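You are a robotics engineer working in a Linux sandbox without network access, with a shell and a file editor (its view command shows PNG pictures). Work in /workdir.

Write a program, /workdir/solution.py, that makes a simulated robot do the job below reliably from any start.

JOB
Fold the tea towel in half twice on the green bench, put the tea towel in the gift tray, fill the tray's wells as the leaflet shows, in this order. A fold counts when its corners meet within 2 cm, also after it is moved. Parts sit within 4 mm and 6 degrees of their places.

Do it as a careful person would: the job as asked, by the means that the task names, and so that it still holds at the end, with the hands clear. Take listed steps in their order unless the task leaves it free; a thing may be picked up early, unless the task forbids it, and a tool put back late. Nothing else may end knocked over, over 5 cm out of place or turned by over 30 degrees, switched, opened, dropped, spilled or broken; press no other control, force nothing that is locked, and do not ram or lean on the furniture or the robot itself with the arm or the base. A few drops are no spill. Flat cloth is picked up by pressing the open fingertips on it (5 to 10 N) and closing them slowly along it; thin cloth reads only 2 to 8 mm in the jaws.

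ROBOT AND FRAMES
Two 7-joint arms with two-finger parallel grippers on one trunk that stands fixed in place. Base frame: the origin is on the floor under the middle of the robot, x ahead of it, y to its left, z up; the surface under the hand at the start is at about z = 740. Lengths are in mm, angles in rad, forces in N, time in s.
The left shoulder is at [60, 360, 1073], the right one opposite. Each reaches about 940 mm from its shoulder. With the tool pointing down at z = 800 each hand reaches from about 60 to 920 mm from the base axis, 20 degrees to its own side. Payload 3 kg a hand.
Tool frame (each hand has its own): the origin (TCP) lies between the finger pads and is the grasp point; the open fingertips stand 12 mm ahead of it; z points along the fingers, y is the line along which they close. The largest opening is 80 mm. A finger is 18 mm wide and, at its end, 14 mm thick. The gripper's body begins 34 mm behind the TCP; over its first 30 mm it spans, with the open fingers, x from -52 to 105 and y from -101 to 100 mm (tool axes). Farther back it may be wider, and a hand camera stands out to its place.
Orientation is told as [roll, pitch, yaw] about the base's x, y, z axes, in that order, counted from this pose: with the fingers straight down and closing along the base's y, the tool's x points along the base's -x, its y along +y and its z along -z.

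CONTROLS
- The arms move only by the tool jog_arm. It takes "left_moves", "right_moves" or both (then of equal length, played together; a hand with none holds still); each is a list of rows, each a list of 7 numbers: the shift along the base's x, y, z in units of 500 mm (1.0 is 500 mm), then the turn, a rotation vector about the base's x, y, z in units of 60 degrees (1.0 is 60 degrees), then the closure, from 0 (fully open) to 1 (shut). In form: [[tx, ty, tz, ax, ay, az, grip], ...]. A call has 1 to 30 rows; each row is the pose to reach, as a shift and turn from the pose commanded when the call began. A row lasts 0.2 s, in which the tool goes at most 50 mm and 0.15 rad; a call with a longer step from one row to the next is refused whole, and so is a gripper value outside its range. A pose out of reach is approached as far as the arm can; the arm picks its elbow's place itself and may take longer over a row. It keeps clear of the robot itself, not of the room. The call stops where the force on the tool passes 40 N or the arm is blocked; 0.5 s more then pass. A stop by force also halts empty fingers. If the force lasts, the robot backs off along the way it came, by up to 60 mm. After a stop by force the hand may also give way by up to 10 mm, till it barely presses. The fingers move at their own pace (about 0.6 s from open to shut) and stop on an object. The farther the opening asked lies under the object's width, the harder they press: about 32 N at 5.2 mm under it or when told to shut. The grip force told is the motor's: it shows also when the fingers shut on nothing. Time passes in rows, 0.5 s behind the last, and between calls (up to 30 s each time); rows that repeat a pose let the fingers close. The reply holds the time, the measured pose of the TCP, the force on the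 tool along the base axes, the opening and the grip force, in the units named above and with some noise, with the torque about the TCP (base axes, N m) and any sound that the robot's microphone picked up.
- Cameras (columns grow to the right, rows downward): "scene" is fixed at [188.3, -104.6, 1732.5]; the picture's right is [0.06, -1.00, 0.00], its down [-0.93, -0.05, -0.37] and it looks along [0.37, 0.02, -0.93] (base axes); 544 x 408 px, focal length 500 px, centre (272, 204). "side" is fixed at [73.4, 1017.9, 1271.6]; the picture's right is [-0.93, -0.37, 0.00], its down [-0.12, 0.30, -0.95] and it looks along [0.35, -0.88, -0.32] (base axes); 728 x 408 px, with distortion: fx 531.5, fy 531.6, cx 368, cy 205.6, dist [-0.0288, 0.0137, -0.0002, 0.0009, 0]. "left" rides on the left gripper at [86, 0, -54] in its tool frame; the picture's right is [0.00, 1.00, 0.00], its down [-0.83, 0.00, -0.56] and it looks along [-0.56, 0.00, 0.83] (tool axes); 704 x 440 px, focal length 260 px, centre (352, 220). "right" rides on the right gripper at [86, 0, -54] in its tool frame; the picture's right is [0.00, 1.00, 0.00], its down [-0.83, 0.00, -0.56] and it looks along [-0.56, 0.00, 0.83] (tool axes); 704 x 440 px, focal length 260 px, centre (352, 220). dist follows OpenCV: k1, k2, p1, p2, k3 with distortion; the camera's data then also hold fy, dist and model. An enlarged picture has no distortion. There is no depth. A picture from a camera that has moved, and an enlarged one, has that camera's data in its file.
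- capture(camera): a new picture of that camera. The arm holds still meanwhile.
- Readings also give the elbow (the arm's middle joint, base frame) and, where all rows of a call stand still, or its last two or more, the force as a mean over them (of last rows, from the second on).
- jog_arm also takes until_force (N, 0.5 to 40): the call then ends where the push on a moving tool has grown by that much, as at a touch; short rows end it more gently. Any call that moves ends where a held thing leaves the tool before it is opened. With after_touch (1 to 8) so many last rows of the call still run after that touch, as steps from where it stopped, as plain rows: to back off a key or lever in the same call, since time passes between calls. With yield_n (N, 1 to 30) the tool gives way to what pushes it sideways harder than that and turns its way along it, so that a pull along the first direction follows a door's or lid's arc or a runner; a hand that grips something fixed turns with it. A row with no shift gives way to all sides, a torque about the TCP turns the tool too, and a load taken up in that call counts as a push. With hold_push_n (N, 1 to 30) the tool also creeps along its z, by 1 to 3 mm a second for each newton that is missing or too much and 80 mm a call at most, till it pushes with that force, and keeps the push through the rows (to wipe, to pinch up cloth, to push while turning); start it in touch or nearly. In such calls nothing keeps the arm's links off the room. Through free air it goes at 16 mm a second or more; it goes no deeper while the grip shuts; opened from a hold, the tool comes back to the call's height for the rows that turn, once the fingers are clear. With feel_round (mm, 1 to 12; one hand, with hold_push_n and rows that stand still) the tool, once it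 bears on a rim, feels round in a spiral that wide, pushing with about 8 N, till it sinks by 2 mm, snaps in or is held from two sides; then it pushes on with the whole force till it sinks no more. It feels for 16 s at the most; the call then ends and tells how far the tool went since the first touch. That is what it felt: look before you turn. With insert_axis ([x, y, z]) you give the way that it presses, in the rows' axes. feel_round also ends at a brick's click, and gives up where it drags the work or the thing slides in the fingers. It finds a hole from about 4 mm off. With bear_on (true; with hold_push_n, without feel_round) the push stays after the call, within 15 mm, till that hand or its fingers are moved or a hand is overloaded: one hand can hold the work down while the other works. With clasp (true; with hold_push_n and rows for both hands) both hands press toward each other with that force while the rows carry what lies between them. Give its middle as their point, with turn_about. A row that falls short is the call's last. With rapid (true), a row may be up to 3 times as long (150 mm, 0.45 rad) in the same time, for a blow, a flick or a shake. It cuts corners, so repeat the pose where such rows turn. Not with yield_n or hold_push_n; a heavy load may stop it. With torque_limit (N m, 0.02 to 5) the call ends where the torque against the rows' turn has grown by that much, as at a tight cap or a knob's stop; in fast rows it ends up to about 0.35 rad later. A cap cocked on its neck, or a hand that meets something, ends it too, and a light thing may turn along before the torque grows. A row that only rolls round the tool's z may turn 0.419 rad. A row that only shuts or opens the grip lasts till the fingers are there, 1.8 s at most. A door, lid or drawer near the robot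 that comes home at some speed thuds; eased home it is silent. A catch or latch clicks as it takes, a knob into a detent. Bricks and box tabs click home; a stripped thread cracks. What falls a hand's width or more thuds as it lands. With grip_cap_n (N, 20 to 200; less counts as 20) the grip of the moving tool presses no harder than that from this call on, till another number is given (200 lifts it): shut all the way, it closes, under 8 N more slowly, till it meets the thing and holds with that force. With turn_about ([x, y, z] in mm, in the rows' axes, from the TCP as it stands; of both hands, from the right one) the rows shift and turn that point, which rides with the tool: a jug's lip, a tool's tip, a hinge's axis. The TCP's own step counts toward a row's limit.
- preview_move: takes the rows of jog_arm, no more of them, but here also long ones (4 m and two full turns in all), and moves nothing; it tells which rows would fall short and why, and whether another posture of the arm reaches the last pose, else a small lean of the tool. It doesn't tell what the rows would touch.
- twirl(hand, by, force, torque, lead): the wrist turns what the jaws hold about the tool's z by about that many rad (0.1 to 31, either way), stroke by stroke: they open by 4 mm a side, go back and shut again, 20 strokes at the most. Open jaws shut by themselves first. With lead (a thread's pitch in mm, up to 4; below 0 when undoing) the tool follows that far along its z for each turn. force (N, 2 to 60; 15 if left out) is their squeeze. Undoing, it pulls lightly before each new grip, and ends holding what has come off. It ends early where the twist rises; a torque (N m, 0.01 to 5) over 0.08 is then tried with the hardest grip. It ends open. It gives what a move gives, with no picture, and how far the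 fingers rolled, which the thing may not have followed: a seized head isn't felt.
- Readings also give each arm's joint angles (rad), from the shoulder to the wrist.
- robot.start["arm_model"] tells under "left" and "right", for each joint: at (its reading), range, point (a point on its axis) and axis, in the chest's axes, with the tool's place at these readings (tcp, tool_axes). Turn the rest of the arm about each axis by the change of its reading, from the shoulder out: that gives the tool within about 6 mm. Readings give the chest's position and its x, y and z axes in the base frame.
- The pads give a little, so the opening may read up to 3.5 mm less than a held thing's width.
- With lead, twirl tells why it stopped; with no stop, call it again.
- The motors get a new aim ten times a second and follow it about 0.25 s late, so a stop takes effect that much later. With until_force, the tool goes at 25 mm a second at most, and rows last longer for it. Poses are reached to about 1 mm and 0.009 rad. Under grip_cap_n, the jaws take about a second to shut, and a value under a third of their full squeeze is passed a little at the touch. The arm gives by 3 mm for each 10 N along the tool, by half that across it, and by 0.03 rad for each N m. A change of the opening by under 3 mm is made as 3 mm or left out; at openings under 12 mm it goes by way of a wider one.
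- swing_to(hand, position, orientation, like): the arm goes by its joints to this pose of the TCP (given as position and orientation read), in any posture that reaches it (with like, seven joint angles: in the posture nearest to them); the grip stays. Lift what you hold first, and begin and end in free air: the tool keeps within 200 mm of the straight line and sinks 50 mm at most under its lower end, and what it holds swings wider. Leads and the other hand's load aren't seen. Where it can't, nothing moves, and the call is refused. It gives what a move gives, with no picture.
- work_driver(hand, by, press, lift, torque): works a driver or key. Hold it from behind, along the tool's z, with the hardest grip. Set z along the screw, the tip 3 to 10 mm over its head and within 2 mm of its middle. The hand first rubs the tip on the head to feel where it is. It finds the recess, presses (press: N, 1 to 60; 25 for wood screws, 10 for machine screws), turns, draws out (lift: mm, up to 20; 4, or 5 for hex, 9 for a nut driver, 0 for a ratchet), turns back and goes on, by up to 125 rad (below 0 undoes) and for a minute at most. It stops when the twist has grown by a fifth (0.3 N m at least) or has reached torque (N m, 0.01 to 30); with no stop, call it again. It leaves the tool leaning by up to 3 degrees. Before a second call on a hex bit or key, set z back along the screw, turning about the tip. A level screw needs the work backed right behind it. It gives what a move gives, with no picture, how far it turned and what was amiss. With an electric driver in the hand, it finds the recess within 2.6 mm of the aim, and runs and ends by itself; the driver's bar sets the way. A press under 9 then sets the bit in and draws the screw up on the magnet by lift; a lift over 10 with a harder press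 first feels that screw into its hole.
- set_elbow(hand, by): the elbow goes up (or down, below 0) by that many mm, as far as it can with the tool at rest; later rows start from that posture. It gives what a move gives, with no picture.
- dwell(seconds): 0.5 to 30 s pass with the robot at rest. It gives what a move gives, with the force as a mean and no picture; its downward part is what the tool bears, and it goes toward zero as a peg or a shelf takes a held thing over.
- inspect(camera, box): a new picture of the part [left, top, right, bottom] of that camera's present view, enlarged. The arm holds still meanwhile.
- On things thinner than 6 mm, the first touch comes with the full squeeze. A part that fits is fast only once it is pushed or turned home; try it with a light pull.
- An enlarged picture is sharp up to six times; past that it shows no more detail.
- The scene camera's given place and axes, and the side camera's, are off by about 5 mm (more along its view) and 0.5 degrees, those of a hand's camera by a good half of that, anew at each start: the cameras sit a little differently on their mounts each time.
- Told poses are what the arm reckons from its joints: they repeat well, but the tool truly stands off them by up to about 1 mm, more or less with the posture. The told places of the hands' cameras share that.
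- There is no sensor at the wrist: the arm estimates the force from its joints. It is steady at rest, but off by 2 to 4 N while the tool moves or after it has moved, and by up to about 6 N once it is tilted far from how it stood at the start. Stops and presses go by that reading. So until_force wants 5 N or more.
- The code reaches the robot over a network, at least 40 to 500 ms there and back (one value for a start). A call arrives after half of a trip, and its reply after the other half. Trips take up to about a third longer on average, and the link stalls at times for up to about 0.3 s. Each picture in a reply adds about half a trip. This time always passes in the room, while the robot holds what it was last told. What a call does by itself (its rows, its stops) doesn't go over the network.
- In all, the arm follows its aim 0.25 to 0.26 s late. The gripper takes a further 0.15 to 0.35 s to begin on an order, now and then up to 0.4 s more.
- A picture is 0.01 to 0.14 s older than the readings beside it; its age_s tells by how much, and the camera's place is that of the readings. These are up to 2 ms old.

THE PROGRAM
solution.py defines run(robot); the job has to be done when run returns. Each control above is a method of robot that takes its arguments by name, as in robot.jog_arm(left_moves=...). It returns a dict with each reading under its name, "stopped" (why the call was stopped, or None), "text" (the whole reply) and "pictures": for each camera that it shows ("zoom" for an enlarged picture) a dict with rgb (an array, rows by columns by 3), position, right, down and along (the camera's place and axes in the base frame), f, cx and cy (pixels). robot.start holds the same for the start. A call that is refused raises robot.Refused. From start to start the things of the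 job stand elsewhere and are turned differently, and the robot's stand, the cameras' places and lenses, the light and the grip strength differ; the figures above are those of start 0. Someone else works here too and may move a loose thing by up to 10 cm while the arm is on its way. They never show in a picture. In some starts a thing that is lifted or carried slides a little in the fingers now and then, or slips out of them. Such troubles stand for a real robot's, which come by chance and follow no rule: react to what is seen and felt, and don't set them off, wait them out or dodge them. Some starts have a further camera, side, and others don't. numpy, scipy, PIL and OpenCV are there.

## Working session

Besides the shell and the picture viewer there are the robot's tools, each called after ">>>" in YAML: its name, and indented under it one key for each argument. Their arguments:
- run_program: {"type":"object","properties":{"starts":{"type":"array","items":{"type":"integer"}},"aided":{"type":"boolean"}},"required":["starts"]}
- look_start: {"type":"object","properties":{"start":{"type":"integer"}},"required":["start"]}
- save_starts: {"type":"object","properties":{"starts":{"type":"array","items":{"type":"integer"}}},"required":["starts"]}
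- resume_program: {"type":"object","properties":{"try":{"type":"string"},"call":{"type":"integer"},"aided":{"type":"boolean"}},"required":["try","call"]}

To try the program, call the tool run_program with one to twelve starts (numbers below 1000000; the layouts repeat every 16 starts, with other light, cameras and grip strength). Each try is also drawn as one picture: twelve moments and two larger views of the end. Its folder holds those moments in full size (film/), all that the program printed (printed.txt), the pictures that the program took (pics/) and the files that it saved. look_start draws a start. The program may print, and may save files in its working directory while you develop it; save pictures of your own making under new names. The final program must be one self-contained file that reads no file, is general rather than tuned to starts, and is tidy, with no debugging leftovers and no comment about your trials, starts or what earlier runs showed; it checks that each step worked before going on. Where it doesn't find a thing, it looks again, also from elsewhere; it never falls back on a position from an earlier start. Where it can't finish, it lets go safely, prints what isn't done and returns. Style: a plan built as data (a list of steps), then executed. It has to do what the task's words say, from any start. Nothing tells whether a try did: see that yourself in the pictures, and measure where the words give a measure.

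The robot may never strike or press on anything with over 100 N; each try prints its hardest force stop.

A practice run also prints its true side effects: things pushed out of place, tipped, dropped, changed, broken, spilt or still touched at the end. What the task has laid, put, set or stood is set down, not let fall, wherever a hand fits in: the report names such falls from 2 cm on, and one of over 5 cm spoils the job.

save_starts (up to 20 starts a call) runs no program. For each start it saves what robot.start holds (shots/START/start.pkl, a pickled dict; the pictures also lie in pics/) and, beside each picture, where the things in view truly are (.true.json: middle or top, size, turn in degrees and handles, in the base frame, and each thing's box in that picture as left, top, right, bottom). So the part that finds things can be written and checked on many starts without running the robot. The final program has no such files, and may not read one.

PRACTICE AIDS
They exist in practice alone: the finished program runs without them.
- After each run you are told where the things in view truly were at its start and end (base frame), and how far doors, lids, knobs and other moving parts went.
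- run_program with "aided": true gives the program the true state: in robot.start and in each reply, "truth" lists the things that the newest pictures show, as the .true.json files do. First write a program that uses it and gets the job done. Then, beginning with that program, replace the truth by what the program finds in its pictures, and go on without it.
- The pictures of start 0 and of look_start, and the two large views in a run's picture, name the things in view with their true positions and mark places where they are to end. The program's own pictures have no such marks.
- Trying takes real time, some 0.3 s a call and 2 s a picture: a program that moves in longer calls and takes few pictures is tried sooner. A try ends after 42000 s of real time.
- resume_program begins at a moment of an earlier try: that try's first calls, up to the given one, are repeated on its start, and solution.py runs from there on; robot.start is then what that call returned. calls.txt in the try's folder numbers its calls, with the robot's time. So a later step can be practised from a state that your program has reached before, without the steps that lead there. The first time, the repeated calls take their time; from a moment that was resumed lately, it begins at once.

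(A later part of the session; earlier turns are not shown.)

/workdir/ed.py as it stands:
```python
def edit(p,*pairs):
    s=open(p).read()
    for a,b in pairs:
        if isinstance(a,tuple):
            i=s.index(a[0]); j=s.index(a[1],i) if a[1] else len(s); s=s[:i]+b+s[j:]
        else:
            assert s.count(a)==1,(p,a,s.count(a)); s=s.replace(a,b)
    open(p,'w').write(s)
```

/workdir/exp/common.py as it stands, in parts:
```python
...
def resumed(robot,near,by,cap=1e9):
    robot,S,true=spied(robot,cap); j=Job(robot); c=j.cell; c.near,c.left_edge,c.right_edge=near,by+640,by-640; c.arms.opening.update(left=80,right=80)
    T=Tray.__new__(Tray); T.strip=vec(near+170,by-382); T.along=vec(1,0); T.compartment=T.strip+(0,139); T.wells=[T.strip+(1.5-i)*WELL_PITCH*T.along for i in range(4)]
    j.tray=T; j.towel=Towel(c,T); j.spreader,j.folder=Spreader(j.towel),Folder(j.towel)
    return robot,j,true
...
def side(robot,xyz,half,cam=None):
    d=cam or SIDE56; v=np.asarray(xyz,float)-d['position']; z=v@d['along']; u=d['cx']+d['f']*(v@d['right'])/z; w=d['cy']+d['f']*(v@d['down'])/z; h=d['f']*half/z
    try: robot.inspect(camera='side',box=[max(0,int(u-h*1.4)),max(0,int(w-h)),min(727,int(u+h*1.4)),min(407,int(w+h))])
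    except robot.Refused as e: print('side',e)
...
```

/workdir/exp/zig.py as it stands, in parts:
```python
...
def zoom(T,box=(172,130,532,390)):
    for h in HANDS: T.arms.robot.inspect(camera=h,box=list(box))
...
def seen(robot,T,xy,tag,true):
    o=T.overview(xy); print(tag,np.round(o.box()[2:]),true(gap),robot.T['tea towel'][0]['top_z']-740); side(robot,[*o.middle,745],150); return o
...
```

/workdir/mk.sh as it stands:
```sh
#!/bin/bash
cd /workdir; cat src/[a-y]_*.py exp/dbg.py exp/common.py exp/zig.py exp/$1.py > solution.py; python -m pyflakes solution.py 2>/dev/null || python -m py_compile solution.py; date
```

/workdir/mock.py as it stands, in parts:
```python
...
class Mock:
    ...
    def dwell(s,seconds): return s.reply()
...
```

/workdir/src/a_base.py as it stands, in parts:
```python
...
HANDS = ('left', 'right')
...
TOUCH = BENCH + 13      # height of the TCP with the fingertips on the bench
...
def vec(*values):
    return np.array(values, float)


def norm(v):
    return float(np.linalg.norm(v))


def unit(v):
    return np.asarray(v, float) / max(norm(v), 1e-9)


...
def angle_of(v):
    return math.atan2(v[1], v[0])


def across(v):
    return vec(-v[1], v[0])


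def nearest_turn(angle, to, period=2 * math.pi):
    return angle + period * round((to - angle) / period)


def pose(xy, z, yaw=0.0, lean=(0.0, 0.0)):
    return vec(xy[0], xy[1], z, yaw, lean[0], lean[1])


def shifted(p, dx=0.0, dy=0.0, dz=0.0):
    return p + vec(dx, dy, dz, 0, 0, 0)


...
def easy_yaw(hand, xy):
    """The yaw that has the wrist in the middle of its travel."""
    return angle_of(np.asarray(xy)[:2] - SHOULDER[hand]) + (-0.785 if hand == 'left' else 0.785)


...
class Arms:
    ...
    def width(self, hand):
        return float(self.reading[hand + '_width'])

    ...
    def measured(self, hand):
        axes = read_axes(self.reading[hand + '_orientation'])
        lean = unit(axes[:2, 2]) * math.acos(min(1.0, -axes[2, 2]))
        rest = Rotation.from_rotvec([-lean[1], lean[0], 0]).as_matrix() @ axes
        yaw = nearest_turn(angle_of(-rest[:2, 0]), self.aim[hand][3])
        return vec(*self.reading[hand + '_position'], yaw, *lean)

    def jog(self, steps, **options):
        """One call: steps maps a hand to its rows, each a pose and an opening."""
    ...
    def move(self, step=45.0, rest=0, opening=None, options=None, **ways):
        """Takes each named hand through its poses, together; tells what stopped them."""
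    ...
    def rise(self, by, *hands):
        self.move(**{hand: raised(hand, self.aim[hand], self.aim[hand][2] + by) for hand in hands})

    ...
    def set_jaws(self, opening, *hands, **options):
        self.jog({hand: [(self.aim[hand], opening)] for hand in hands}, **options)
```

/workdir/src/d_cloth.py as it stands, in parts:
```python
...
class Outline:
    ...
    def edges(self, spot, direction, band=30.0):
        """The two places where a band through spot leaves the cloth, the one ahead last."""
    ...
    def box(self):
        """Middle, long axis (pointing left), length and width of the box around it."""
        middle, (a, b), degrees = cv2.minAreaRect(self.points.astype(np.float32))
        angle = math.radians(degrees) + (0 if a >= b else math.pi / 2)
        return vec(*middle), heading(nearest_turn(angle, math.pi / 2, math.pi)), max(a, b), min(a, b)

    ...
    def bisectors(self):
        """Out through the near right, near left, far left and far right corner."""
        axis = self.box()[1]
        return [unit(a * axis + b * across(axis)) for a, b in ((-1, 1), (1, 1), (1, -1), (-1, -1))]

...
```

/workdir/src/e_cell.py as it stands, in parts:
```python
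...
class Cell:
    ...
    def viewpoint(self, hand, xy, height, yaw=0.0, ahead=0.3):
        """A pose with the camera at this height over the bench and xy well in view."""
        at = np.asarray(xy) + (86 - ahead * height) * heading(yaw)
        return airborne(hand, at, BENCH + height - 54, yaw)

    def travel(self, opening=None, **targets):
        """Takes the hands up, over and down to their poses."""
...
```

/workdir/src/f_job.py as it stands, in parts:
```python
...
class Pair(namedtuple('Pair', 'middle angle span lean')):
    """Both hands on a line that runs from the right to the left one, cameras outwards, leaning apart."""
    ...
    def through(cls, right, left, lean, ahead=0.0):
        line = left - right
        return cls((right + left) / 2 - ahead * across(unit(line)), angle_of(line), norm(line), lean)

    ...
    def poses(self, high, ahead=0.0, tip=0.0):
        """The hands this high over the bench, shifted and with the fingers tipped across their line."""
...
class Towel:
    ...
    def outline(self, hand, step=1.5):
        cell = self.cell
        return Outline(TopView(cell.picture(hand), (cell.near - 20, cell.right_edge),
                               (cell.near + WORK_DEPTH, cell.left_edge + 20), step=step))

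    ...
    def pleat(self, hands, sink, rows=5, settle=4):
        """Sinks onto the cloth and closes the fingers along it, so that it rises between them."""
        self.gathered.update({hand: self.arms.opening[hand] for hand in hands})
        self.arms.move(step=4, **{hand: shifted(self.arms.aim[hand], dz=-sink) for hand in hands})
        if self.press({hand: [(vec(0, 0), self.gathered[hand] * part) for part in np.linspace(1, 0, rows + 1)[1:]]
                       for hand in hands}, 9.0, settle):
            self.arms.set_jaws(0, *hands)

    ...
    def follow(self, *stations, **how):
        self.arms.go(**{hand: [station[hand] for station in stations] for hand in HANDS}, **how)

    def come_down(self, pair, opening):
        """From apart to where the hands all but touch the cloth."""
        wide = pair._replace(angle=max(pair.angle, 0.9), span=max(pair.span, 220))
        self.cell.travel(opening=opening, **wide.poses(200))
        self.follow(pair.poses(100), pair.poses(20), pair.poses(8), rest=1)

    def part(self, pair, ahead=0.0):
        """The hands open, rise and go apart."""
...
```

```bash
cd /workdir && cat src/d_cloth.py src/e_cell.py exp/zig.py exp/x4.py exp/x5.py exp/x7.py lg.sh zm.py; ls runs 2>/dev/null | tail -3; ls
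```

```text
# ---------------------------------------------------------------- the towel's outline

LONG, SHORT = 450.0, 320.0      # the towel's sides
TWO_SHEETS = 1.65               # the least that a pleat reads in the jaws
CHECK = 39.0                    # from stripe to stripe


class Outline:
    """The towel's silhouette on the bench."""

    def __init__(self, view):
        self.view, self.mask = view, np.pad(view.towel()[1:-1, 1:-1], 1)
        self.points = view.xy[self.mask]
        if len(self.points) * view.step ** 2 < 1200:
            raise Trouble('the towel is not in view')
        self.area = len(self.points) * view.step ** 2
        self.depth = ndimage.distance_transform_edt(self.mask) * view.step
        self.middle = self.points.mean(axis=0)

    def thickest(self):
        score = self.depth[self.mask] - 0.3 * np.linalg.norm(self.points - self.middle, axis=1)
        return self.points[np.argmax(score)]

    def tip(self, outwards, around=None, within=90.0):
        """The sharp point that reaches farthest outwards, and the way into the cloth from it."""
        angle = 2 * math.pi * self.view.share(self.mask, 40)
        rim = self.mask & (self.depth < 1.5 * self.view.step)
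        if around is not None:
            rim &= np.linalg.norm(self.view.xy - around, axis=-1) < within
        if rim.sum() < 10:
            raise Trouble('no corner of the towel is where it should lie')
        score = self.view.xy[rim] @ outwards - 70 * np.maximum(angle[rim], 1.2) - 25 * angle[rim]
        tip = self.view.xy[rim][np.argmax(score)]
        close = self.points[np.linalg.norm(self.points - tip, axis=1) < 70]
        return tip, unit(close.mean(axis=0) - tip)

    def fill(self, tip, radius=45.0):
        """The angle that the cloth takes up around a tip."""
        close = np.linalg.norm(self.points - tip, axis=1) < radius
        return 2 * close.sum() * self.view.step ** 2 / radius ** 2

    def cross_section(self, spot, direction):
        """The middle and half the width of the cloth along a line through spot."""
        steps = np.arange(70.0)
        runs = [np.argmin(np.append(self.view.at(self.mask, spot + side * steps[:, None] * direction), False))
                for side in (1, -1)]
        return spot + direction * np.clip((runs[0] - runs[1]) / 2, -15, 15), sum(runs) / 2

    def edges(self, spot, direction, band=30.0):
        """The two places where a band through spot leaves the cloth, the one ahead last."""
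        steps = np.arange(-LONG, LONG, 0.5)
        lines = spot + np.linspace(-band / 2, band / 2, 15)[:, None, None] * across(direction)
        inside = self.view.at(self.mask, lines + steps[:, None] * direction)
        if not inside.any(axis=1).all():
            raise Trouble('the towel does not lie as expected')
        return (spot + steps[inside.argmax(axis=1)].mean() * direction,
                spot + steps[::-1][inside[:, ::-1].argmax(axis=1)].mean() * direction)

    def weave(self, spot, radius=50.0):
        """The direction of the stripes around a spot, up to a quarter turn."""
        offsets = self.view.xy - spot
        weights = np.exp(-2 * (offsets ** 2).sum(axis=-1) / radius ** 2) * (self.depth > 4)
        close = weights > 0.02
        if close.sum() < 50:
            raise Trouble('the towel does not lie as expected')
        blue = weights[close] * (self.view.blue[close] - np.average(self.view.blue[close], weights=weights[close]))
        angles = np.arange(90) * math.pi / 90
        waves = np.exp(2j * math.pi / CHECK * offsets[close] @ [np.cos(angles), np.sin(angles)])
        return angles[np.argmax(np.abs(blue @ waves).reshape(2, 45).sum(axis=0))]

    def box(self):
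        """Middle, long axis (pointing left), length and width of the box around it."""
        middle, (a, b), degrees = cv2.minAreaRect(self.points.astype(np.float32))
        angle = math.radians(degrees) + (0 if a >= b else math.pi / 2)
        return vec(*middle), heading(nearest_turn(angle, math.pi / 2, math.pi)), max(a, b), min(a, b)

    def spine(self):
        """The right and the left end of the line that runs midway between its long edges."""
        middle, axis, length, _ = self.box()
        right, left = (np.mean(self.edges(middle + out * (length / 2 - 50), across(axis)), axis=0)
                       for out in (-axis, axis))
        return np.array(self.edges(right, unit(left - right)))

    def corner(self, outwards, around=None):
        """The middle of what reaches farthest outwards, be it sharp or blunt."""
        points = self.points if around is None else self.points[np.linalg.norm(self.points - around, axis=1) < 80]
        if len(points) < 50:
            raise Trouble('no corner of the towel is where it should lie')
        return points[points @ outwards > (points @ outwards).max() - 3].mean(axis=0)

    def bisectors(self):
        """Out through the near right, near left, far left and far right corner."""
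        axis = self.box()[1]
        return [unit(a * axis + b * across(axis)) for a, b in ((-1, 1), (1, 1), (1, -1), (-1, -1))]

    def corners(self):
        return np.array([self.corner(outwards) for outwards in self.bisectors()])

    def bluntness(self, corner):
        """Below zero for a corner that lies open, above it for one that is turned up or under."""
        return self.fill(corner, 30) - 2.22

    def lies_flat(self):
        """Whether it lies across the bench with its full sides and diagonals and with square corners."""
        corners = self.corners()
        sides = np.linalg.norm(corners - np.roll(corners, -1, axis=0), axis=1)
        diagonals = np.linalg.norm(corners[:2] - corners[2:], axis=1)
        return (self.area > 0.99 * LONG * SHORT and abs(self.box()[1][0]) < 0.3
                and np.abs(sides - (LONG, SHORT, LONG, SHORT) - 2).max() < 11.5
                and diagonals.mean() > math.hypot(LONG, SHORT) - 6.5
                and max(map(self.bluntness, corners)) < 0)

    def whole(self):
        """Whether the picture goes on all round the towel."""
        return (self.view.grow(self.mask, 6) & ~self.view.seen).sum() * self.view.step ** 2 < 300


# ---------------------------------------------------------------- the job

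WORK_DEPTH = 428.0      # from the bench's near edge; the leaflet stands behind
OUTWARDS = {'left': vec(0, 1), 'right': vec(0, -1)}


class Cell:
    """The robot at its bench: what is known of the place, and how to look at it."""

    def __init__(self, robot):
        self.robot, self.arms = robot, Arms(robot)
        self.cast = {hand: None for hand in HANDS}
        self.mount = {hand: np.zeros(6) for hand in HANDS}
        self.near = self.left_edge = self.right_edge = None

    def picture(self, hand):
        data = self.robot.capture(camera=hand)['pictures'][hand]
        picture = Picture(data, self.arms.width(hand), self.cast[hand], self.mount[hand])
        self.cast[hand] = picture.cast
        return picture

    def rest_pose(self, hand):
        return pose((380, 660) if hand == 'left' else (420, -330), 1080)

    def viewpoint(self, hand, xy, height, yaw=0.0, ahead=0.3):
        """A pose with the camera at this height over the bench and xy well in view."""
        at = np.asarray(xy) + (86 - ahead * height) * heading(yaw)
        return airborne(hand, at, BENCH + height - 54, yaw)

    def travel(self, opening=None, **targets):
        """Takes the hands up, over and down to their poses."""
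        ways = {}
        for hand, target in targets.items():
            here = self.arms.aim[hand]
            z = max(min(here[2], 1000), min(target[2], 1000), BENCH + 100)
            ways[hand] = [raised(hand, here, max(z, here[2])), raised(hand, target, max(z, target[2])),
                          shifted(target, dz=12 * (target[2] < z)), target]
        self.arms.go(rest=1, opening=opening, **ways)

    def rest(self, *hands):
        """Takes empty hands out of the way."""
        for hand in hands:
            try:
                self.travel(opening=80, **{hand: self.rest_pose(hand)})
            except Trouble:
                self.arms.swing(hand, self.rest_pose(hand))
            self.arms.untwist(hand)

    def survey(self):
        self.arms.go(left=pose((370, 450), 1150, 0, (-0.12, 0)),
                     right=pose((370, -170), 1150, 0, (-0.12, 0)), opening=80, rest=1)
        pictures = [self.picture(hand) for hand in HANDS]
        self.near, self.left_edge, self.right_edge = find_bench(pictures)
        return pictures
SIDE56={'position': [194.1, 699.7, 1229.0], 'right': [-0.8881, -0.4597, 0.0], 'down': [-0.1921, 0.3712, -0.9085], 'along': [0.4176, -0.8068, -0.4179], 'f': 484.0, 'cx': 368.0, 'cy': 205.6}
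def take_edge(T, outline, out, flap, inset, opening, lean=0.0, sink=7):
    middle, axis, length, width = outline.box()
    along, size = (axis, length) if abs(axis @ out) < 0.7 else (across(axis), width)
    along = along * math.copysign(1, across(along) @ out)
    spots = []
    for s in -along, along:
        on_line = outline.edges(middle + s * (size / 2 - 50), across(along))[1] - flap * across(along)
        spots.append(outline.edges(on_line, s)[1] - inset * s)
    pair = Pair.through(*spots, lean); pair = pair._replace(angle=nearest_turn(pair.angle, math.pi/2))
    wide = pair._replace(angle=np.clip(pair.angle, 0.9, math.pi-0.9), span=max(pair.span, 220))
    T.cell.travel(opening=opening, **wide.poses(200))
    T.follow(pair.poses(100), pair.poses(20), pair.poses(8), rest=1)
    rel(T.arms.robot,T,'before')
    T.take_hold(HANDS, sink); print(' pleats',[T.arms.width(h) for h in HANDS]); rel(T.arms.robot,T,'pleated')
    return pair
def zoom(T,box=(172,130,532,390)):
    for h in HANDS: T.arms.robot.inspect(camera=h,box=list(box))
def zigzag(T, pair, base, length, flap, opening):
    robot=T.arms.robot; near=flap+opening/2; H=length-near+12
    c=robot.cor; free=(c[:,:2]-pair.middle)@pair.ahead>100
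    T.follow(pair.poses(H*0.6, H*0.3), base.poses(H+30,-25), step=35, rest=5, within=25); T.check_hold(*HANDS); rel(robot,T,'hanging'); zoom(T,(232,60,472,240))
    T.follow(base.poses(H+12,-20), base.poses(H-28,80), base.poses(H-110,160)); rel(robot,T,'landed')
    T.follow(base.poses(H-length/2,length/2+15), base.poses(55,near+52), step=30); rel(robot,T,'back'); zoom(T,(0,0,704,440))
    c=robot.cor[:,:2]; f=c[free]; u=heading(base.angle); h=c[~free]; now=base.middle+(near+52)*base.ahead
    if norm(f[0]-f[1])>100:
        f=f[np.argsort(f@u)]; t=Pair.through(*f,pair.lean); t=t._replace(span=pair.span,angle=nearest_turn(t.angle,base.angle))
    else: t=base._replace(middle=f.mean(0)-u*((h.mean(0)-now)@u))
    print(' target',t.middle-base.middle,round(t.angle-base.angle,3))
    T.follow(t.poses(26,near+18), t.poses(14,near+4), step=20); rel(robot,T,'down')
    T.unpleat({hand:-(opening/2+4)*t.ahead for hand in HANDS}); rel(robot,T,'done'); T.part(t)
def seen(robot,T,xy,tag,true):
    o=T.overview(xy); print(tag,np.round(o.box()[2:]),true(gap),robot.T['tea towel'][0]['top_z']-740); side(robot,[*o.middle,745],150); return o
def gather(T, tips, d=24, opening=66, lean=0.0, press=False, flipcam={}):
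    """tips: hand -> (xy, outwards); the camera is on the tip's side"""
    A=T.arms; st={}
    for h,(tip,out) in tips.items():
        yaw=nearest_turn(angle_of(out if h in flipcam else -out),easy_yaw(h,tip)); st[h]=pose(tip-d*out,TOUCH+5+7*lean,yaw,-out*lean); A.opening[h]=opening
    T.cell.travel(**st)
    if press: T.pleat(list(tips),4)
    else:
        A.move(step=2,rest=1,**{h:shifted(st[h],dz=-4) for h in tips}); print(' F',[A.force(h)[2] for h in tips]); A.set_jaws(0,*tips)
    print(' widths',[A.width(h) for h in tips])
def tiprel(robot,T,idx,tag):
    out=[]
    for h,i in idx.items():
        p=T.arms.measured(h); v=robot.cor[i]-p[:3]; out.append([round(v[:2]@-heading(p[3])),round(v[:2]@across(heading(p[3]))),round(robot.cor[i][2]-740)])
    print(' ',tag,out)
def closeups(robot,T,places,yaws=None):
    T.cell.travel(**{h:T.cell.viewpoint(h,xy,150,(yaws or {}).get(h,0),0.67) for h,xy in places.items()})
    for h in places: robot.inspect(camera=h,box=[212,120,492,320])
SIDE56={'position': [194.1, 699.7, 1229.0], 'right': [-0.8881, -0.4597, 0.0], 'down': [-0.1921, 0.3712, -0.9085], 'along': [0.4176, -0.8068, -0.4179], 'f': 484.0, 'cx': 368.0, 'cy': 205.6}
def run(robot):
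    robot,j,true=resumed(robot,380,0); S=j.spreader; T=j.towel; c=j.cell
    def shots(xy,tag):
        c.travel(left=c.rest_pose('left'),right=c.viewpoint('right',xy,230,0,0.67)); robot.inspect(camera='right',box=[177,80,527,300]); side(robot,[*xy,745],130); print(tag,true(gap))
    try:
        S.open_dog_ears(T.find(),0); S.lay_afresh(T.find(),0); j.outline=T.find()
        def hang(*a):
            for h in HANDS: robot.inspect(camera=h,box=[172,110,532,370])
        hook(Towel,'check_hold',before=hang)
        for f in j.fold_lengthwise,j.fold_across:
            try: f()
            except Trouble as e: print(e)
            shots(j.outline.middle,'SHOT')
        j.folder.put_in_tray(j.outline,j.tray); shots(j.tray.compartment,'TRAY')
    except Exception: print('CRASH',traceback.format_exc()[-140:])
SIDE56={'position': [194.1, 699.7, 1229.0], 'right': [-0.8881, -0.4597, 0.0], 'down': [-0.1921, 0.3712, -0.9085], 'along': [0.4176, -0.8068, -0.4179], 'f': 484.0, 'cx': 368.0, 'cy': 205.6}
def drape(self, start, end, length, back=1):
    def station(high, ahead, tip=0.0):
        return end.poses(high, back * ahead, back * tip)
    self.land(start, end, length, back)
    self.follow(station(44, 45, 0.5), station(34, 10, 0.5), step=30)
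    self.check_hold(*HANDS)
    for h in HANDS: self.arms.robot.inspect(camera=h,box=[172,130,532,390])
    self.arms.set_jaws(80, *HANDS)
    for h in HANDS: self.arms.robot.inspect(camera=h,box=[172,130,532,390])
    self.follow(station(40, -35, 0.5), station(100, -40), step=30, within=40)
    self.part(end)
Towel.drape=drape
def run(robot):
    robot,j,true=resumed(robot,380,0); S=j.spreader; T=j.towel; c=j.cell; watch(robot)
    try:
        j.outline=T.outline('right')
        for f in j.fold_lengthwise,j.fold_across:
            try: f()
            except Trouble as e: print(e)
        side(robot,[*j.outline.middle,745],130)
    except Exception: print('CRASH',traceback.format_exc()[-140:])
def run(robot):
    robot,j,true=resumed(robot,380,0); T=j.towel; c=j.cell; A=c.arms
    try:
        o=T.outline('right'); C=robot.cor[:,:2].copy(); b=o.bisectors(); ix=[int(np.argmax(C@v)) for v in b]
        idx={'right':ix[0],'left':ix[1]}; to={'right':3,'left':2}; fr={'right':0,'left':1}
        gather(T,{h:(C[idx[h]],b[fr[h]]) for h in HANDS}); tiprel(robot,T,idx,'pinched'); zoom(T,(232,230,472,400))
        ways={}
        for h in HANDS:
            s=A.aim[h]; e=C[ix[to[h]]]-22*b[to[h]]; dy=nearest_turn(angle_of(b[to[h]])-angle_of(b[fr[h]]),0)
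            ways[h]=[airborne(h,s[:2]+(e-s[:2])*f-OUTWARDS[h]*k,TOUCH+z,s[3]+dy*g) for f,z,g,k in ((0.1,30,0,4),(0.42,115,0.4,10),(0.58,115,0.6,10),(0.88,40,1,4),(1,8,1,0))]
        A.go(step=30,**{h:w[:3] for h,w in ways.items()}); tiprel(robot,T,idx,'up'); side(robot,[600,250,800],200)
        A.go(step=30,rest=2,**{h:w[3:] for h,w in ways.items()}); tiprel(robot,T,idx,'down'); print(true(gap)); zoom(T,(232,230,472,400))
        A.set_jaws(40,*HANDS); A.rise(40,*HANDS); print(true(gap),(robot.cor[:,:2]-C)[[ix[2],ix[3]]].round().tolist())
        closeups(robot,T,{h:C[ix[to[h]]]-30*b[to[h]] for h in HANDS})
        seen(robot,T,vec(c.near+260,250),'F1',true)
    except Exception: print('CRASH',traceback.format_exc()[-240:])
#!/bin/bash
# lg.sh run [starts...]
cd /workdir; r=$1; shift; ds=$(ls -d runs/${r}_start*); [ $# -gt 0 ] && ds=$(for s in "$@"; do echo runs/${r}_start$s; done)
for d in $ds; do echo "= ${d##*start}"; grep '^##' $d/log.txt | cut -c4-${W:-150} | sed -e 's/While spreading the towel: /! /; s/the towel //; s/lay_afresh/LAY/; s/turn_over/TURN/; s/open_out/OPEN/' | awk '/ diag /{d=d" d"$4;next} / pleats \[/{d=d" p"$4$5;next} / gath /{d=d" g"$4$5;next} {sub(/ [0-9]+s/,"");print $0 d; d=""}'; done
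# zm.py rundir cols width [indices] : montage of the enlarged pictures of a try
import sys,glob,cv2,numpy as np
fs=sorted(glob.glob(f'runs/{sys.argv[1]}/pics/*zoom*.png')); cols,W=int(sys.argv[2]),int(sys.argv[3])
if len(sys.argv)>4: fs=[fs[int(i)] for i in sys.argv[4].split(',')]
ims=[]
for f in fs:
    im=cv2.imread(f); im=cv2.resize(im,(W,int(W*im.shape[0]/im.shape[1])),interpolation=cv2.INTER_AREA); c=np.zeros((int(W*0.72),W,3),np.uint8); c[:len(im)]=im[:len(c)]; cv2.putText(c,f.split('/')[-1][:3],(3,12),0,0.45,(0,255,255)); ims.append(c)
ims+=[ims[0]*0]*(-len(ims)%cols); cv2.imwrite('v/a.png',np.vstack([np.hstack(ims[i:i+cols]) for i in range(0,len(ims),cols)])); print(len(fs))
075_start56
076_start56
077_start56
__pycache__
circ.py
cl.py
common.py
cv_.py
cz.py
data
dev.py
ed.py
exp
fl.py
kin.py
lg.sh
lk.py
lk2.py
mk.sh
mock.py
old
pics
pl.py
raw.py
runs
sh.py
shots
show.sh
solution.py
src
start0
th.py
tp.py
tq.py
tq2.py
tv.py
tw.py
two.sh
up.py
v
views.py
zm.py
```

```bash
cd /workdir && for r in 073 074 075 076; do W=170 ./lg.sh $r | tail -22; done; python - <<'E'
import json,glob
f=sorted(glob.glob('shots/*/pics/*scene*.true.json'))[0]
for t in json.load(open(f)):
    if 'towel' in t['name']: print(t)
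E
```

```text
= 56
#2 start 461x254 a74 k2.7 N12 F2 R161 L213 z[1,15,3,3] 
#11 open_dog_ears 464x253 a75 k2.1 N-2 F1 R158 L199 z[3,15,3,4] 
#24 LAY 464x332 a104 k2.2 N-3 F-0 R2 L1 z[1,12,7,0] FLAT g[46,46]
#32 {'left': ([156.5, 172.5]), 'right': ([172. , 163.8])} [[13.  20. ] [18.8 12.8]]
#44 first fold [464. 166.] GAPS 5 21 [12,10,14] [2,4,3] p[2.3,2.7]
#47 SHOT GAPS 5 21 [12,10,14] [2,4,3]
#65 second fold [237. 192.] GAP 42 [[-8,22,3],[8,-18,6],[3,0,17],[-3,-4,18]] p[7.6,3.8]
#65 after the second fold measures 237 by 192 mm
#68 SHOT GAP 42 [[-8,22,3],[8,-18,6],[3,0,17],[-3,-4,18]]
#82 TRAY GAP 38 [[-13,11,5],[13,-15,13],[0,1,19],[-1,2,24]]
= 56
#9 {'left': ([156.5, 172. ]), 'right': ([171.5, 163.5])} [[23.8 21.5] [15.  15.8]]
#9   pleated [[127,26,1],[-137,20,13],[-147,20,3],[140,15,9]] top 16 p[3.0,2.3]
#10   held [[-7,25,48],[-32,13,46],[18,17,30],[30,8,32]] top 189
#11   landed [[110,23,4],[94,5,1],[114,18,1],[117,10,15]] top 71
#12   held [[127,26,4],[116,6,1],[138,18,1],[141,10,15]] top 46
#21 first fold [464. 168.] GAPS 16 23 [2,8,14] [8,21,2] 24.0
#25   pleated [[-195,17,4],[-177,5,1],[185,13,1],[174,17,16]] top 25 p[6.1,4.9]
#26   held [[-4,10,31],[11,3,35],[26,18,28],[41,19,52]] top 245
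#27   landed [[143,19,1],[161,11,5],[164,30,6],[146,35,18]] top 80
#28   held [[167,18,1],[186,10,5],[189,29,6],[172,34,17]] top 52
#39 second fold [240. 180.] GAP 30 [[-12,-4,1],[8,-13,5],[10,7,6],[-6,11,17]] 37.0
= 56
#3   before [[415,32,1],[416,23,13],[-37,27,2],[-36,27,4]] top 13
#6   pleated [[408,17,1],[394,36,13],[-18,24,11],[-15,23,9]] top 37 g[46,46] p[2.7,2.7]
#7   hanging [[18,21,11],[23,28,19],[-22,22,416],[-11,21,410]] top 440
#10   landed [[-213,29,5],[-227,23,1],[-22,22,258],[-11,21,250]] top 282
#11   back [[-186,30,5],[-196,23,1],[-21,21,46],[-12,22,38]] top 70
#13  target [-78.5  -2.5] 0.028
#14   down [[-75,24,5],[-75,26,-1],[-23,18,12],[-15,17,3]] top 29
#17   done [[-61,27,-11],[-44,18,-36],[-36,30,11],[-30,13,7]] top 18
#21 F1 [363. 236.] GAPS 38 49 [31,14,18] [8,12,47] 18.0
#24 CRASH ^^^^^^^^^^^^^^^^^^^^^^^^^^^^^^^^^^^^^^^^^^^^^^^^^^^^^^^^^^^^^^^^^  File "solution.py", line 202, in go    raise Trouble(f'the {hand} hand stayed {miss:.
= 56
#3   before [[415,30,1],[416,24,13],[-37,27,2],[-36,27,5]] top 13
#6   pleated [[401,2,1],[366,50,14],[-16,28,21],[-10,24,5]] top 42 g[46,46] p[2.7,2.3]
#7   hanging [[11,-5,16],[27,45,44],[-16,29,433],[-11,18,410]] top 450
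#10   landed [[-156,-2,3],[-131,56,1],[-16,30,292],[-11,18,270]] top 310
#11   back [[-110,-2,3],[-86,56,1],[-16,30,57],[-11,19,34]] top 75
#13  target [14. 29.] -0.075
#14   down [[-77,23,1],[-68,29,1],[-13,31,11],[-17,19,3]] top 34
#17   done [[-68,16,1],[-41,32,1],[-4,31,5],[-32,13,5]] top 26
#20 F1 [336. 245.] GAPS 36 37 [36,0,4] [37,-4,4] 26.0
#23   before [[-47,25,1],[269,18,1],[270,-19,6],[-42,-11,4]] top 22
#26   pleated [[-11,25,7],[241,19,1],[237,-15,6],[-57,-32,6]] top 45 g[70,70] p[3.0,4.9]
#27   hanging [[-11,24,262],[-18,19,36],[8,-24,29],[-24,-39,234]] top 300
#30   landed [[-8,25,120],[-147,9,12],[-128,-10,1],[-32,-32,96]] top 153
#31   back [[-10,25,39],[-123,8,12],[-104,-11,1],[-12,-36,5]] top 69
#33  target [-5.  23.5] 0.0
#34   down [[8,22,1],[-96,5,12],[-80,-14,1],[11,-38,3]] top 38
#37   done [[46,14,2],[-57,22,12],[-49,-4,1],[30,-45,3]] top 35
#41 F2 [265. 190.] GAP 111 [[0,-42,1],[-17,54,2],[42,38,3],[-26,-50,12]] 35.0Traceback (most recent call last):
  File "<stdin>", line 4, in <module>
TypeError: string indices must be integers, not 'str'
```

```bash
cd /workdir && cat > exp/y1.py <<'E'
def run(robot):
    robot,j,true=resumed(robot,380,0); T=j.towel; c=j.cell; A=c.arms
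    try:
        o=T.outline('right'); C=robot.cor.copy(); b=o.bisectors(); ix=[int(np.argmax(C[:,:2]@v)) for v in b]
        print({k:v for k,v in robot.T['tea towel'][0].items() if k!='own_corners'})
        idx={'left':1,'right':3}
        say=lambda tag:print(tag,[(robot.cor[ix[k]]-vec(*C[ix[k]][:2],740)).round(1).tolist() for k in idx.values()])
        say('start')
        views={h:c.viewpoint(h,C[ix[k]][:2],110,nearest_turn(angle_of(across(b[k])),easy_yaw(h,C[ix[k]]),math.pi),0.9) for h,k in idx.items()}
        def look(tag):
            c.travel(opening=80,**views)
            for h in HANDS: robot.inspect(camera=h,box=[232,110,472,270])
            say(tag)
        look('look')
        spots={h:pose(C[ix[k]][:2]-3*b[k],TOUCH+4,views[h][3]) for h,k in idx.items()}
        c.travel(opening=0,**{h:shifted(spots[h],*(-30*b[k]),4) for h,k in idx.items()})
        A.move(step=6,**spots)
        A.jog({h:[(A.aim[h],0)]*10 for h in HANDS},hold_push_n=28); say('pressed')
        robot.dwell(seconds=15); say('held'); A.rise(40,*HANDS); look('released')
    except Exception: print('CRASH',traceback.format_exc()[-240:])
E
./mk.sh y1
```

```text
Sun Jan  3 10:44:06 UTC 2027
```

>>> resume_program:
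  try: "073_start56"
  call: 236
  aided: true

```text
start 56: the program ran to its end; ended at 593 s after 12 calls; force stops 1, the hardest at 46 N; side effects: none; picture: runs/078_start56/film.png
truly, at the start (base frame, mm): tea towel middle [589.0, 253.0, 759.0], its own corners [[551.0, 177.0, 741.0], [627.0, 156.0, 741.0], [574.0, 331.0, 741.0], [508.0, 360.0, 741.0]], 26% lying open; green bench top [745.0, 0.0, 740.0], turned 90.0 degrees; gift tray top [550.0, -243.0, 744.0], turned 90.0 degrees; copper cup middle [661.0, -60.0, 770.0], turned 137.0 degrees; copper cup middle [758.0, -225.0, 770.0], turned -139.0 degrees; tea tin middle [805.0, -10.0, 775.0], turned 116.0 degrees; pocket flask middle [778.0, -418.0, 820.0], turned 134.0 degrees; gift tray middle [550.0, -280.0, 757.0], turned -90.0 degrees; gift leaflet middle [988.0, -21.0, 873.0], turned -88.0 degrees
truly, at the end (base frame, mm): tea towel middle [590.0, 263.0, 741.0], its own corners [[751.0, 490.0, 741.0], [432.0, 489.0, 752.0], [432.0, 35.0, 742.0], [753.0, 41.0, 747.0]], 100% lying open; green bench top [745.0, 0.0, 740.0], turned 90.0 degrees; gift tray top [550.0, -243.0, 744.0], turned 90.0 degrees; copper cup middle [560.0, -566.0, 770.0], turned 139.0 degrees; copper cup middle [758.0, -225.0, 770.0], turned -139.0 degrees; tea tin middle [650.0, -567.0, 775.0], turned 118.0 degrees; pocket flask middle [440.0, -567.0, 820.0], turned 133.0 degrees; gift leaflet middle [988.0, -21.0, 873.0], turned -88.0 degrees; gift tray middle [550.0, -280.0, 757.0], turned -90.0 degrees
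```

```bash
cd /workdir && W=500 ./lg.sh 078; python zm.py 078_start56 2 480
```

```text
= 56
#1 {'name': 'tea towel', 'centre': [589.0, 263.0, 741.0], 'corners': [[432.0, 488.0, 753.0], [432.0, 35.0, 742.0], [750.0, 40.0, 748.0], [751.0, 490.0, 741.0]], 'top_z': 753.0, 'lies_open': 1.0}
#1 start [[0.0, 0.0, 13.0], [0.0, 0.0, 8.0]]
#4 look [[0.0, 0.0, 13.0], [0.0, 0.0, 8.0]]
#7 pressed [[-5.0, 3.0, 0.0], [4.0, 0.0, 0.0]]
#8 held [[-3.0, 4.0, 0.0], [4.0, 1.0, 0.0]]
#12 released [[0.0, 1.0, 12.0], [3.0, 1.0, 7.0]]
4
```

View /workdir/v/a.png

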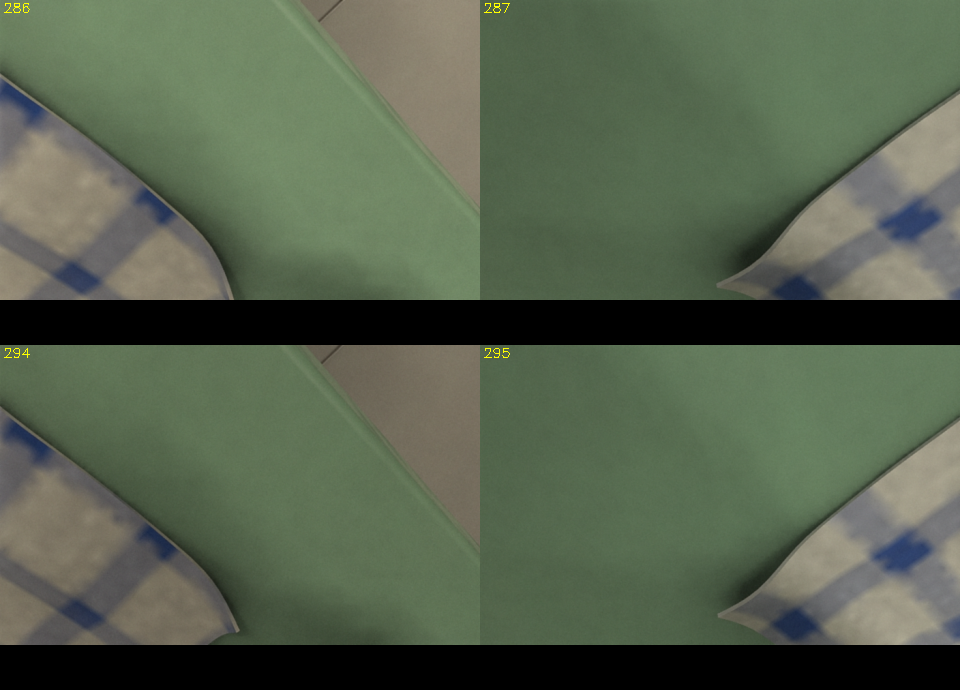

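```bash
cd /workdir && cat >> exp/zig.py <<'E'
def brief(robot,T,tag):
    l,r=(T.arms.measured(h)[:2] for h in HANDS); u=unit(l-r); c=robot.cor[robot.order]
    a=(c[:,:2]-l)@-across(u); s=(c[:,:2]-l)@u; s=np.where(s<-norm(l-r)/2,s+norm(l-r),s); f=lambda v:','.join(f'{x:.0f}' for x in v)
    print(' ',tag,'a',f(a),' s',f(s),' z',f(c[:,2]-740))
def true_pair(robot,T,o,fold,inset,lean,ahead=0.0):
    """hands on the middle line that runs along x, from the truth"""
    c=robot.cor; i=np.argsort(c[:,1]); R,L=i[:2],i[2:]
    if fold==1:
        R=R[np.argsort(c[R,0])]; L=L[np.argsort(c[L,0])]; n,f=((c[R]+c[L])/2)[:,:2]; robot.order=[L[0],R[0],L[1],R[1]]; robot.top=set(R)
    else:
        top=getattr(robot,'top',None) or {R[np.argmax(c[R,2])],L[np.argmax(c[L,2])]}
        f=c[:,:2].mean(0); u=unit(c[L,:2].mean(0)-c[R,:2].mean(0)); m=o.box()[0]; w=-across(u)
        mids=[np.mean(o.edges(m+k*70*w,u),axis=0) for k in(-1,1)]; n=o.edges(f,unit(mids[1]-mids[0]))[0]
        robot.order=sorted(L,key=lambda k:k not in top)+sorted(R,key=lambda k:k in top)
    d=unit(f-n); return Pair.through(n+inset[0]*d,f-inset[1]*d,lean,ahead)
E
cat > exp/y2.py <<'E'
def run(robot):
    robot,j,true=resumed(robot,380,0); T=j.towel; c=j.cell; A=c.arms
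    def fold(n,o,length,inset,lean,opening,sink,y):
        pair=true_pair(robot,T,o,n,inset,lean); T.come_down(pair,opening); brief(robot,T,'before')
        T.pleat(HANDS,sink,3); brief(robot,T,f'pleated {[A.width(h) for h in HANDS]}')
        end=Pair(vec(c.near+50,y),math.pi/2,pair.span,lean); far=350
        T.follow(pair.poses(length+30),end.poses(length+30,far),step=35,rest=5,within=25); brief(robot,T,'hanging'); zoom(T)
        T.follow(end.poses(length+10,far),end.poses(length-28,far-70),end.poses(60,far-length+18)); brief(robot,T,'landed')
        T.follow(end.poses(40,far-length-10,0.3),end.poses(35,40,0.4),step=15); brief(robot,T,'dragged')
        T.follow(end.poses(17,0,0.4),step=20); brief(robot,T,'low')
        A.set_jaws(40,*HANDS); T.follow(end.poses(22,-40,0.4),end.poses(90,-40),step=30,within=40); T.part(end)
        return seen(robot,T,end.middle+(length/2,0),f'F{n}',true)
    try:
        o=T.outline('right')
        o=fold(1,o,212,(24,24),0,40,7,200)
        o=fold(2,o,130,(24,24),0.25,80,4.5,150)
    except Exception: print('CRASH',traceback.format_exc()[-240:])
E
./mk.sh y2
```

```text
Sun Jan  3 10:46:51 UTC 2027
```

>>> resume_program:
  try: "073_start56"
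  call: 236
  aided: true

```text
start 56: the program ran to its end; ended at 647 s after 35 calls; force stops 0; side effects: none; picture: runs/079_start56/film.png
truly, at the start (base frame, mm): tea towel middle [589.0, 253.0, 759.0], its own corners [[551.0, 177.0, 741.0], [627.0, 156.0, 741.0], [574.0, 331.0, 741.0], [508.0, 360.0, 741.0]], 26% lying open; green bench top [745.0, 0.0, 740.0], turned 90.0 degrees; gift tray top [550.0, -243.0, 744.0], turned 90.0 degrees; copper cup middle [661.0, -60.0, 770.0], turned 137.0 degrees; copper cup middle [758.0, -225.0, 770.0], turned -139.0 degrees; tea tin middle [805.0, -10.0, 775.0], turned 116.0 degrees; pocket flask middle [778.0, -418.0, 820.0], turned 134.0 degrees; gift tray middle [550.0, -280.0, 757.0], turned -90.0 degrees; gift leaflet middle [988.0, -21.0, 873.0], turned -88.0 degrees
truly, at the end (base frame, mm): tea towel middle [487.0, 150.0, 745.0], its own corners [[557.0, 256.0, 741.0], [574.0, 224.0, 741.0], [573.0, 261.0, 744.0], [531.0, 271.0, 741.0]], 29% lying open; green bench top [745.0, 0.0, 740.0], turned 90.0 degrees; gift tray top [550.0, -243.0, 744.0], turned 90.0 degrees; copper cup middle [560.0, -566.0, 770.0], turned 139.0 degrees; copper cup middle [758.0, -225.0, 770.0], turned -139.0 degrees; tea tin middle [650.0, -567.0, 775.0], turned 118.0 degrees; pocket flask middle [440.0, -567.0, 820.0], turned 133.0 degrees
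```

```bash
cd /workdir; W=300 ./lg.sh 079; python zm.py 079_start56 3 400
```

```text
= 56
#3   before a -226,226,-224,225  s -21,-27,27,20  z 13,2,1,8
#5   pleated [2.3, 2.3] a -207,208,-206,208  s -20,-27,27,21  z 13,2,1,8
#6   hanging a -18,16,-14,21  s 3,-16,27,22  z 31,33,34,36
#9   landed a 163,190,166,187  s -4,-22,30,25  z 1,3,2,10
#10   dragged a 185,211,188,206  s -5,-22,32,25  z 1,3,2,11
#11   low a 193,216,194,209  s -4,-22,32,26  z 1,3,3,14
#16 F1 [339. 234.] GAPS 21 29 [23,-18,2] [16,-6,12] 18.0
#19   before a -153,-160,149,168  s 38,22,9,31  z 14,2,1,3
#21   pleated [3.8, 4.6] a -112,-127,122,137  s 39,25,10,31  z 15,2,1,4
#22   hanging a -20,-2,-3,9  s 33,24,-13,19  z 44,26,13,13
#25   landed a 65,95,108,125  s 39,25,-6,25  z 1,1,1,4
#26   dragged a 94,120,142,142  s 38,23,-10,27  z 1,1,1,3
#27   low a 102,128,145,144  s 40,24,-7,29  z 1,1,1,4
#34 F2 [242. 194.] GAP 64 [[-2,3,1],[15,-29,1],[-28,18,1],[14,8,4]] 32.0
6
```

View /workdir/v/a.png

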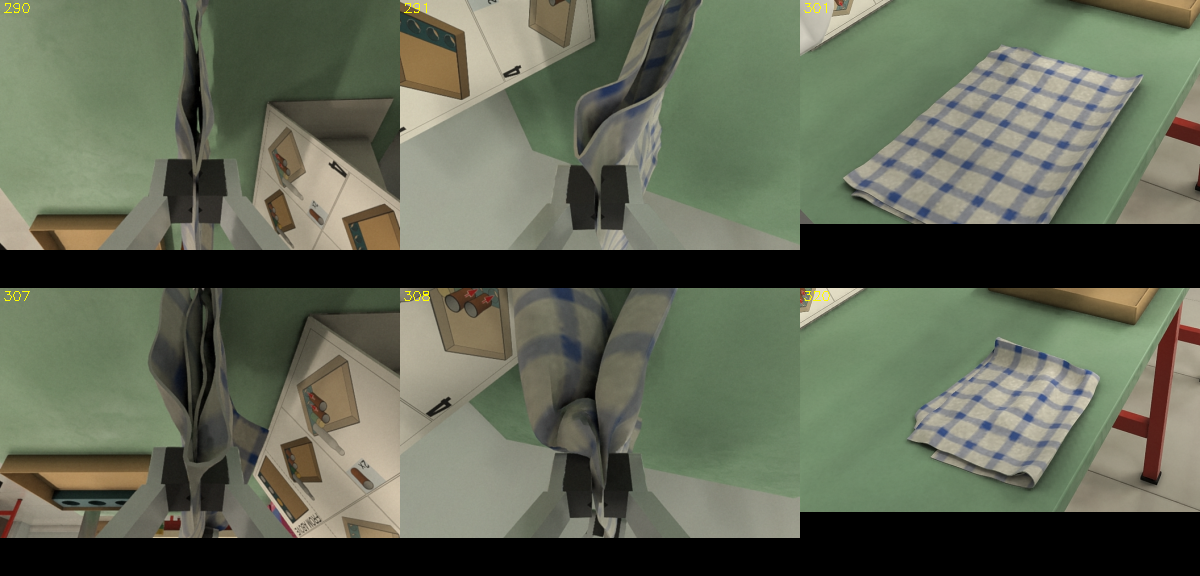

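```bash
cd /workdir && cat > exp/y3.py <<'E'
def run(robot):
    robot,j,true=resumed(robot,380,0); T=j.towel; c=j.cell; A=c.arms
    def fold(n,o,length,inset,lean,opening,sink,y):
        pair=true_pair(robot,T,o,n,inset,lean); T.come_down(pair,opening); brief(robot,T,'before')
        T.pleat(HANDS,sink,3); brief(robot,T,f'pleated {[A.width(h) for h in HANDS]}')
        end=Pair(vec(c.near,y),math.pi/2,pair.span,lean); far=length+90
        T.follow(pair.poses(length+30),end.poses(length+30,-35),step=35,rest=3,within=25); brief(robot,T,'hanging')
        T.follow(end.poses(length-40,-35),end.poses(55,10),end.poses(40,50,-0.3),within=25); brief(robot,T,'edge'); side(robot,[c.near,y,720],170)
        T.follow(end.poses(35,far-40,-0.4),step=25); brief(robot,T,'dragged')
        T.follow(end.poses(17,far,-0.4),step=20); brief(robot,T,'low')
        A.set_jaws(40,*HANDS); T.follow(end.poses(22,far+40,-0.4),end.poses(90,far+40),step=30,within=40); T.part(end,far)
        return seen(robot,T,end.middle+(far-length/2,0),f'F{n}',true)
    try:
        o=T.outline('right')
        o=fold(1,o,212,(24,24),0,40,7,100); robot.top={0,1,2,3}-robot.top
        o=fold(2,o,130,(24,24),0.25,80,4.5,60)
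    except Exception: print('CRASH',traceback.format_exc()[-240:])
E
python - <<'E'
from ed import edit
edit('exp/zig.py',("n=o.edges(f,unit(mids[1]-mids[0]))[0]","e=o.edges(f,unit(mids[1]-mids[0])); n,f=(e[0],f) if norm(e[0]-f)>norm(e[1]-f) else (f,e[1])"))
E
./mk.sh y3
```

```text
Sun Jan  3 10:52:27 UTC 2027
```

>>> resume_program:
  try: "073_start56"
  call: 236
  aided: true

```text
start 56: the program ran to its end; ended at 647 s after 32 calls; force stops 0; side effects: none; picture: runs/080_start56/film.png
truly, at the start (base frame, mm): tea towel middle [589.0, 253.0, 759.0], its own corners [[551.0, 177.0, 741.0], [627.0, 156.0, 741.0], [574.0, 331.0, 741.0], [508.0, 360.0, 741.0]], 26% lying open; green bench top [745.0, 0.0, 740.0], turned 90.0 degrees; gift tray top [550.0, -243.0, 744.0], turned 90.0 degrees; copper cup middle [661.0, -60.0, 770.0], turned 137.0 degrees; copper cup middle [758.0, -225.0, 770.0], turned -139.0 degrees; tea tin middle [805.0, -10.0, 775.0], turned 116.0 degrees; pocket flask middle [778.0, -418.0, 820.0], turned 134.0 degrees; gift tray middle [550.0, -280.0, 757.0], turned -90.0 degrees; gift leaflet middle [988.0, -21.0, 873.0], turned -88.0 degrees
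truly, at the end (base frame, mm): tea towel middle [548.0, 52.0, 745.0], its own corners [[473.0, -58.0, 747.0], [491.0, -62.0, 741.0], [476.0, -62.0, 743.0], [475.0, -57.0, 744.0]], 25% lying open; green bench top [745.0, 0.0, 740.0], turned 90.0 degrees; gift tray top [550.0, -243.0, 744.0], turned 90.0 degrees; copper cup middle [560.0, -566.0, 770.0], turned 139.0 degrees; copper cup middle [758.0, -225.0, 770.0], turned -139.0 degrees; tea tin middle [650.0, -567.0, 775.0], turned 118.0 degrees; pocket flask middle [440.0, -567.0, 820.0], turned 133.0 degrees
```

```bash
cd /workdir; W=300 ./lg.sh 080; python zm.py 080_start56 4 320
```

```text
= 56
#3   before a -226,227,-225,225  s -22,-26,26,21  z 13,2,1,8
#5   pleated [3.0, 2.3] a -206,209,-204,208  s -20,-28,27,20  z 14,2,1,8
#6   hanging a -6,10,-10,23  s -21,-24,23,18  z 30,28,27,32
#7   edge a -90,-77,-76,-51  s -23,-27,24,21  z -135,-140,-142,-138
#9   dragged a -202,-205,-206,-206  s -20,-28,24,25  z 17,1,3,1
#10   low a -209,-212,-213,-213  s -21,-29,25,25  z 17,1,3,1
#16 F1 [332. 234.] GAPS 2 18 [2,7,16] [0,0,2] 17.0
#19   before a -162,-162,163,156  s -23,-23,-24,-22  z 3,1,1,17
#21   pleated [4.2, 7.2] a -128,-128,133,120  s -25,-24,-24,-22  z 3,1,1,17
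#22   hanging a -15,9,13,26  s -28,-19,-29,-25  z 29,30,26,43
#23   edge a -79,-67,-64,-52  s -27,-23,-31,-25  z -54,-54,-55,-34
#25   dragged a -124,-121,-119,-107  s -27,-26,-31,-31  z 7,4,3,1
#26   low a -129,-126,-124,-110  s -28,-27,-32,-32  z 7,4,3,1
#31 F2 [232. 178.] GAP 19 [[12,-2,1],[-3,-2,3],[-4,3,4],[-6,2,7]] 27.0
4
```

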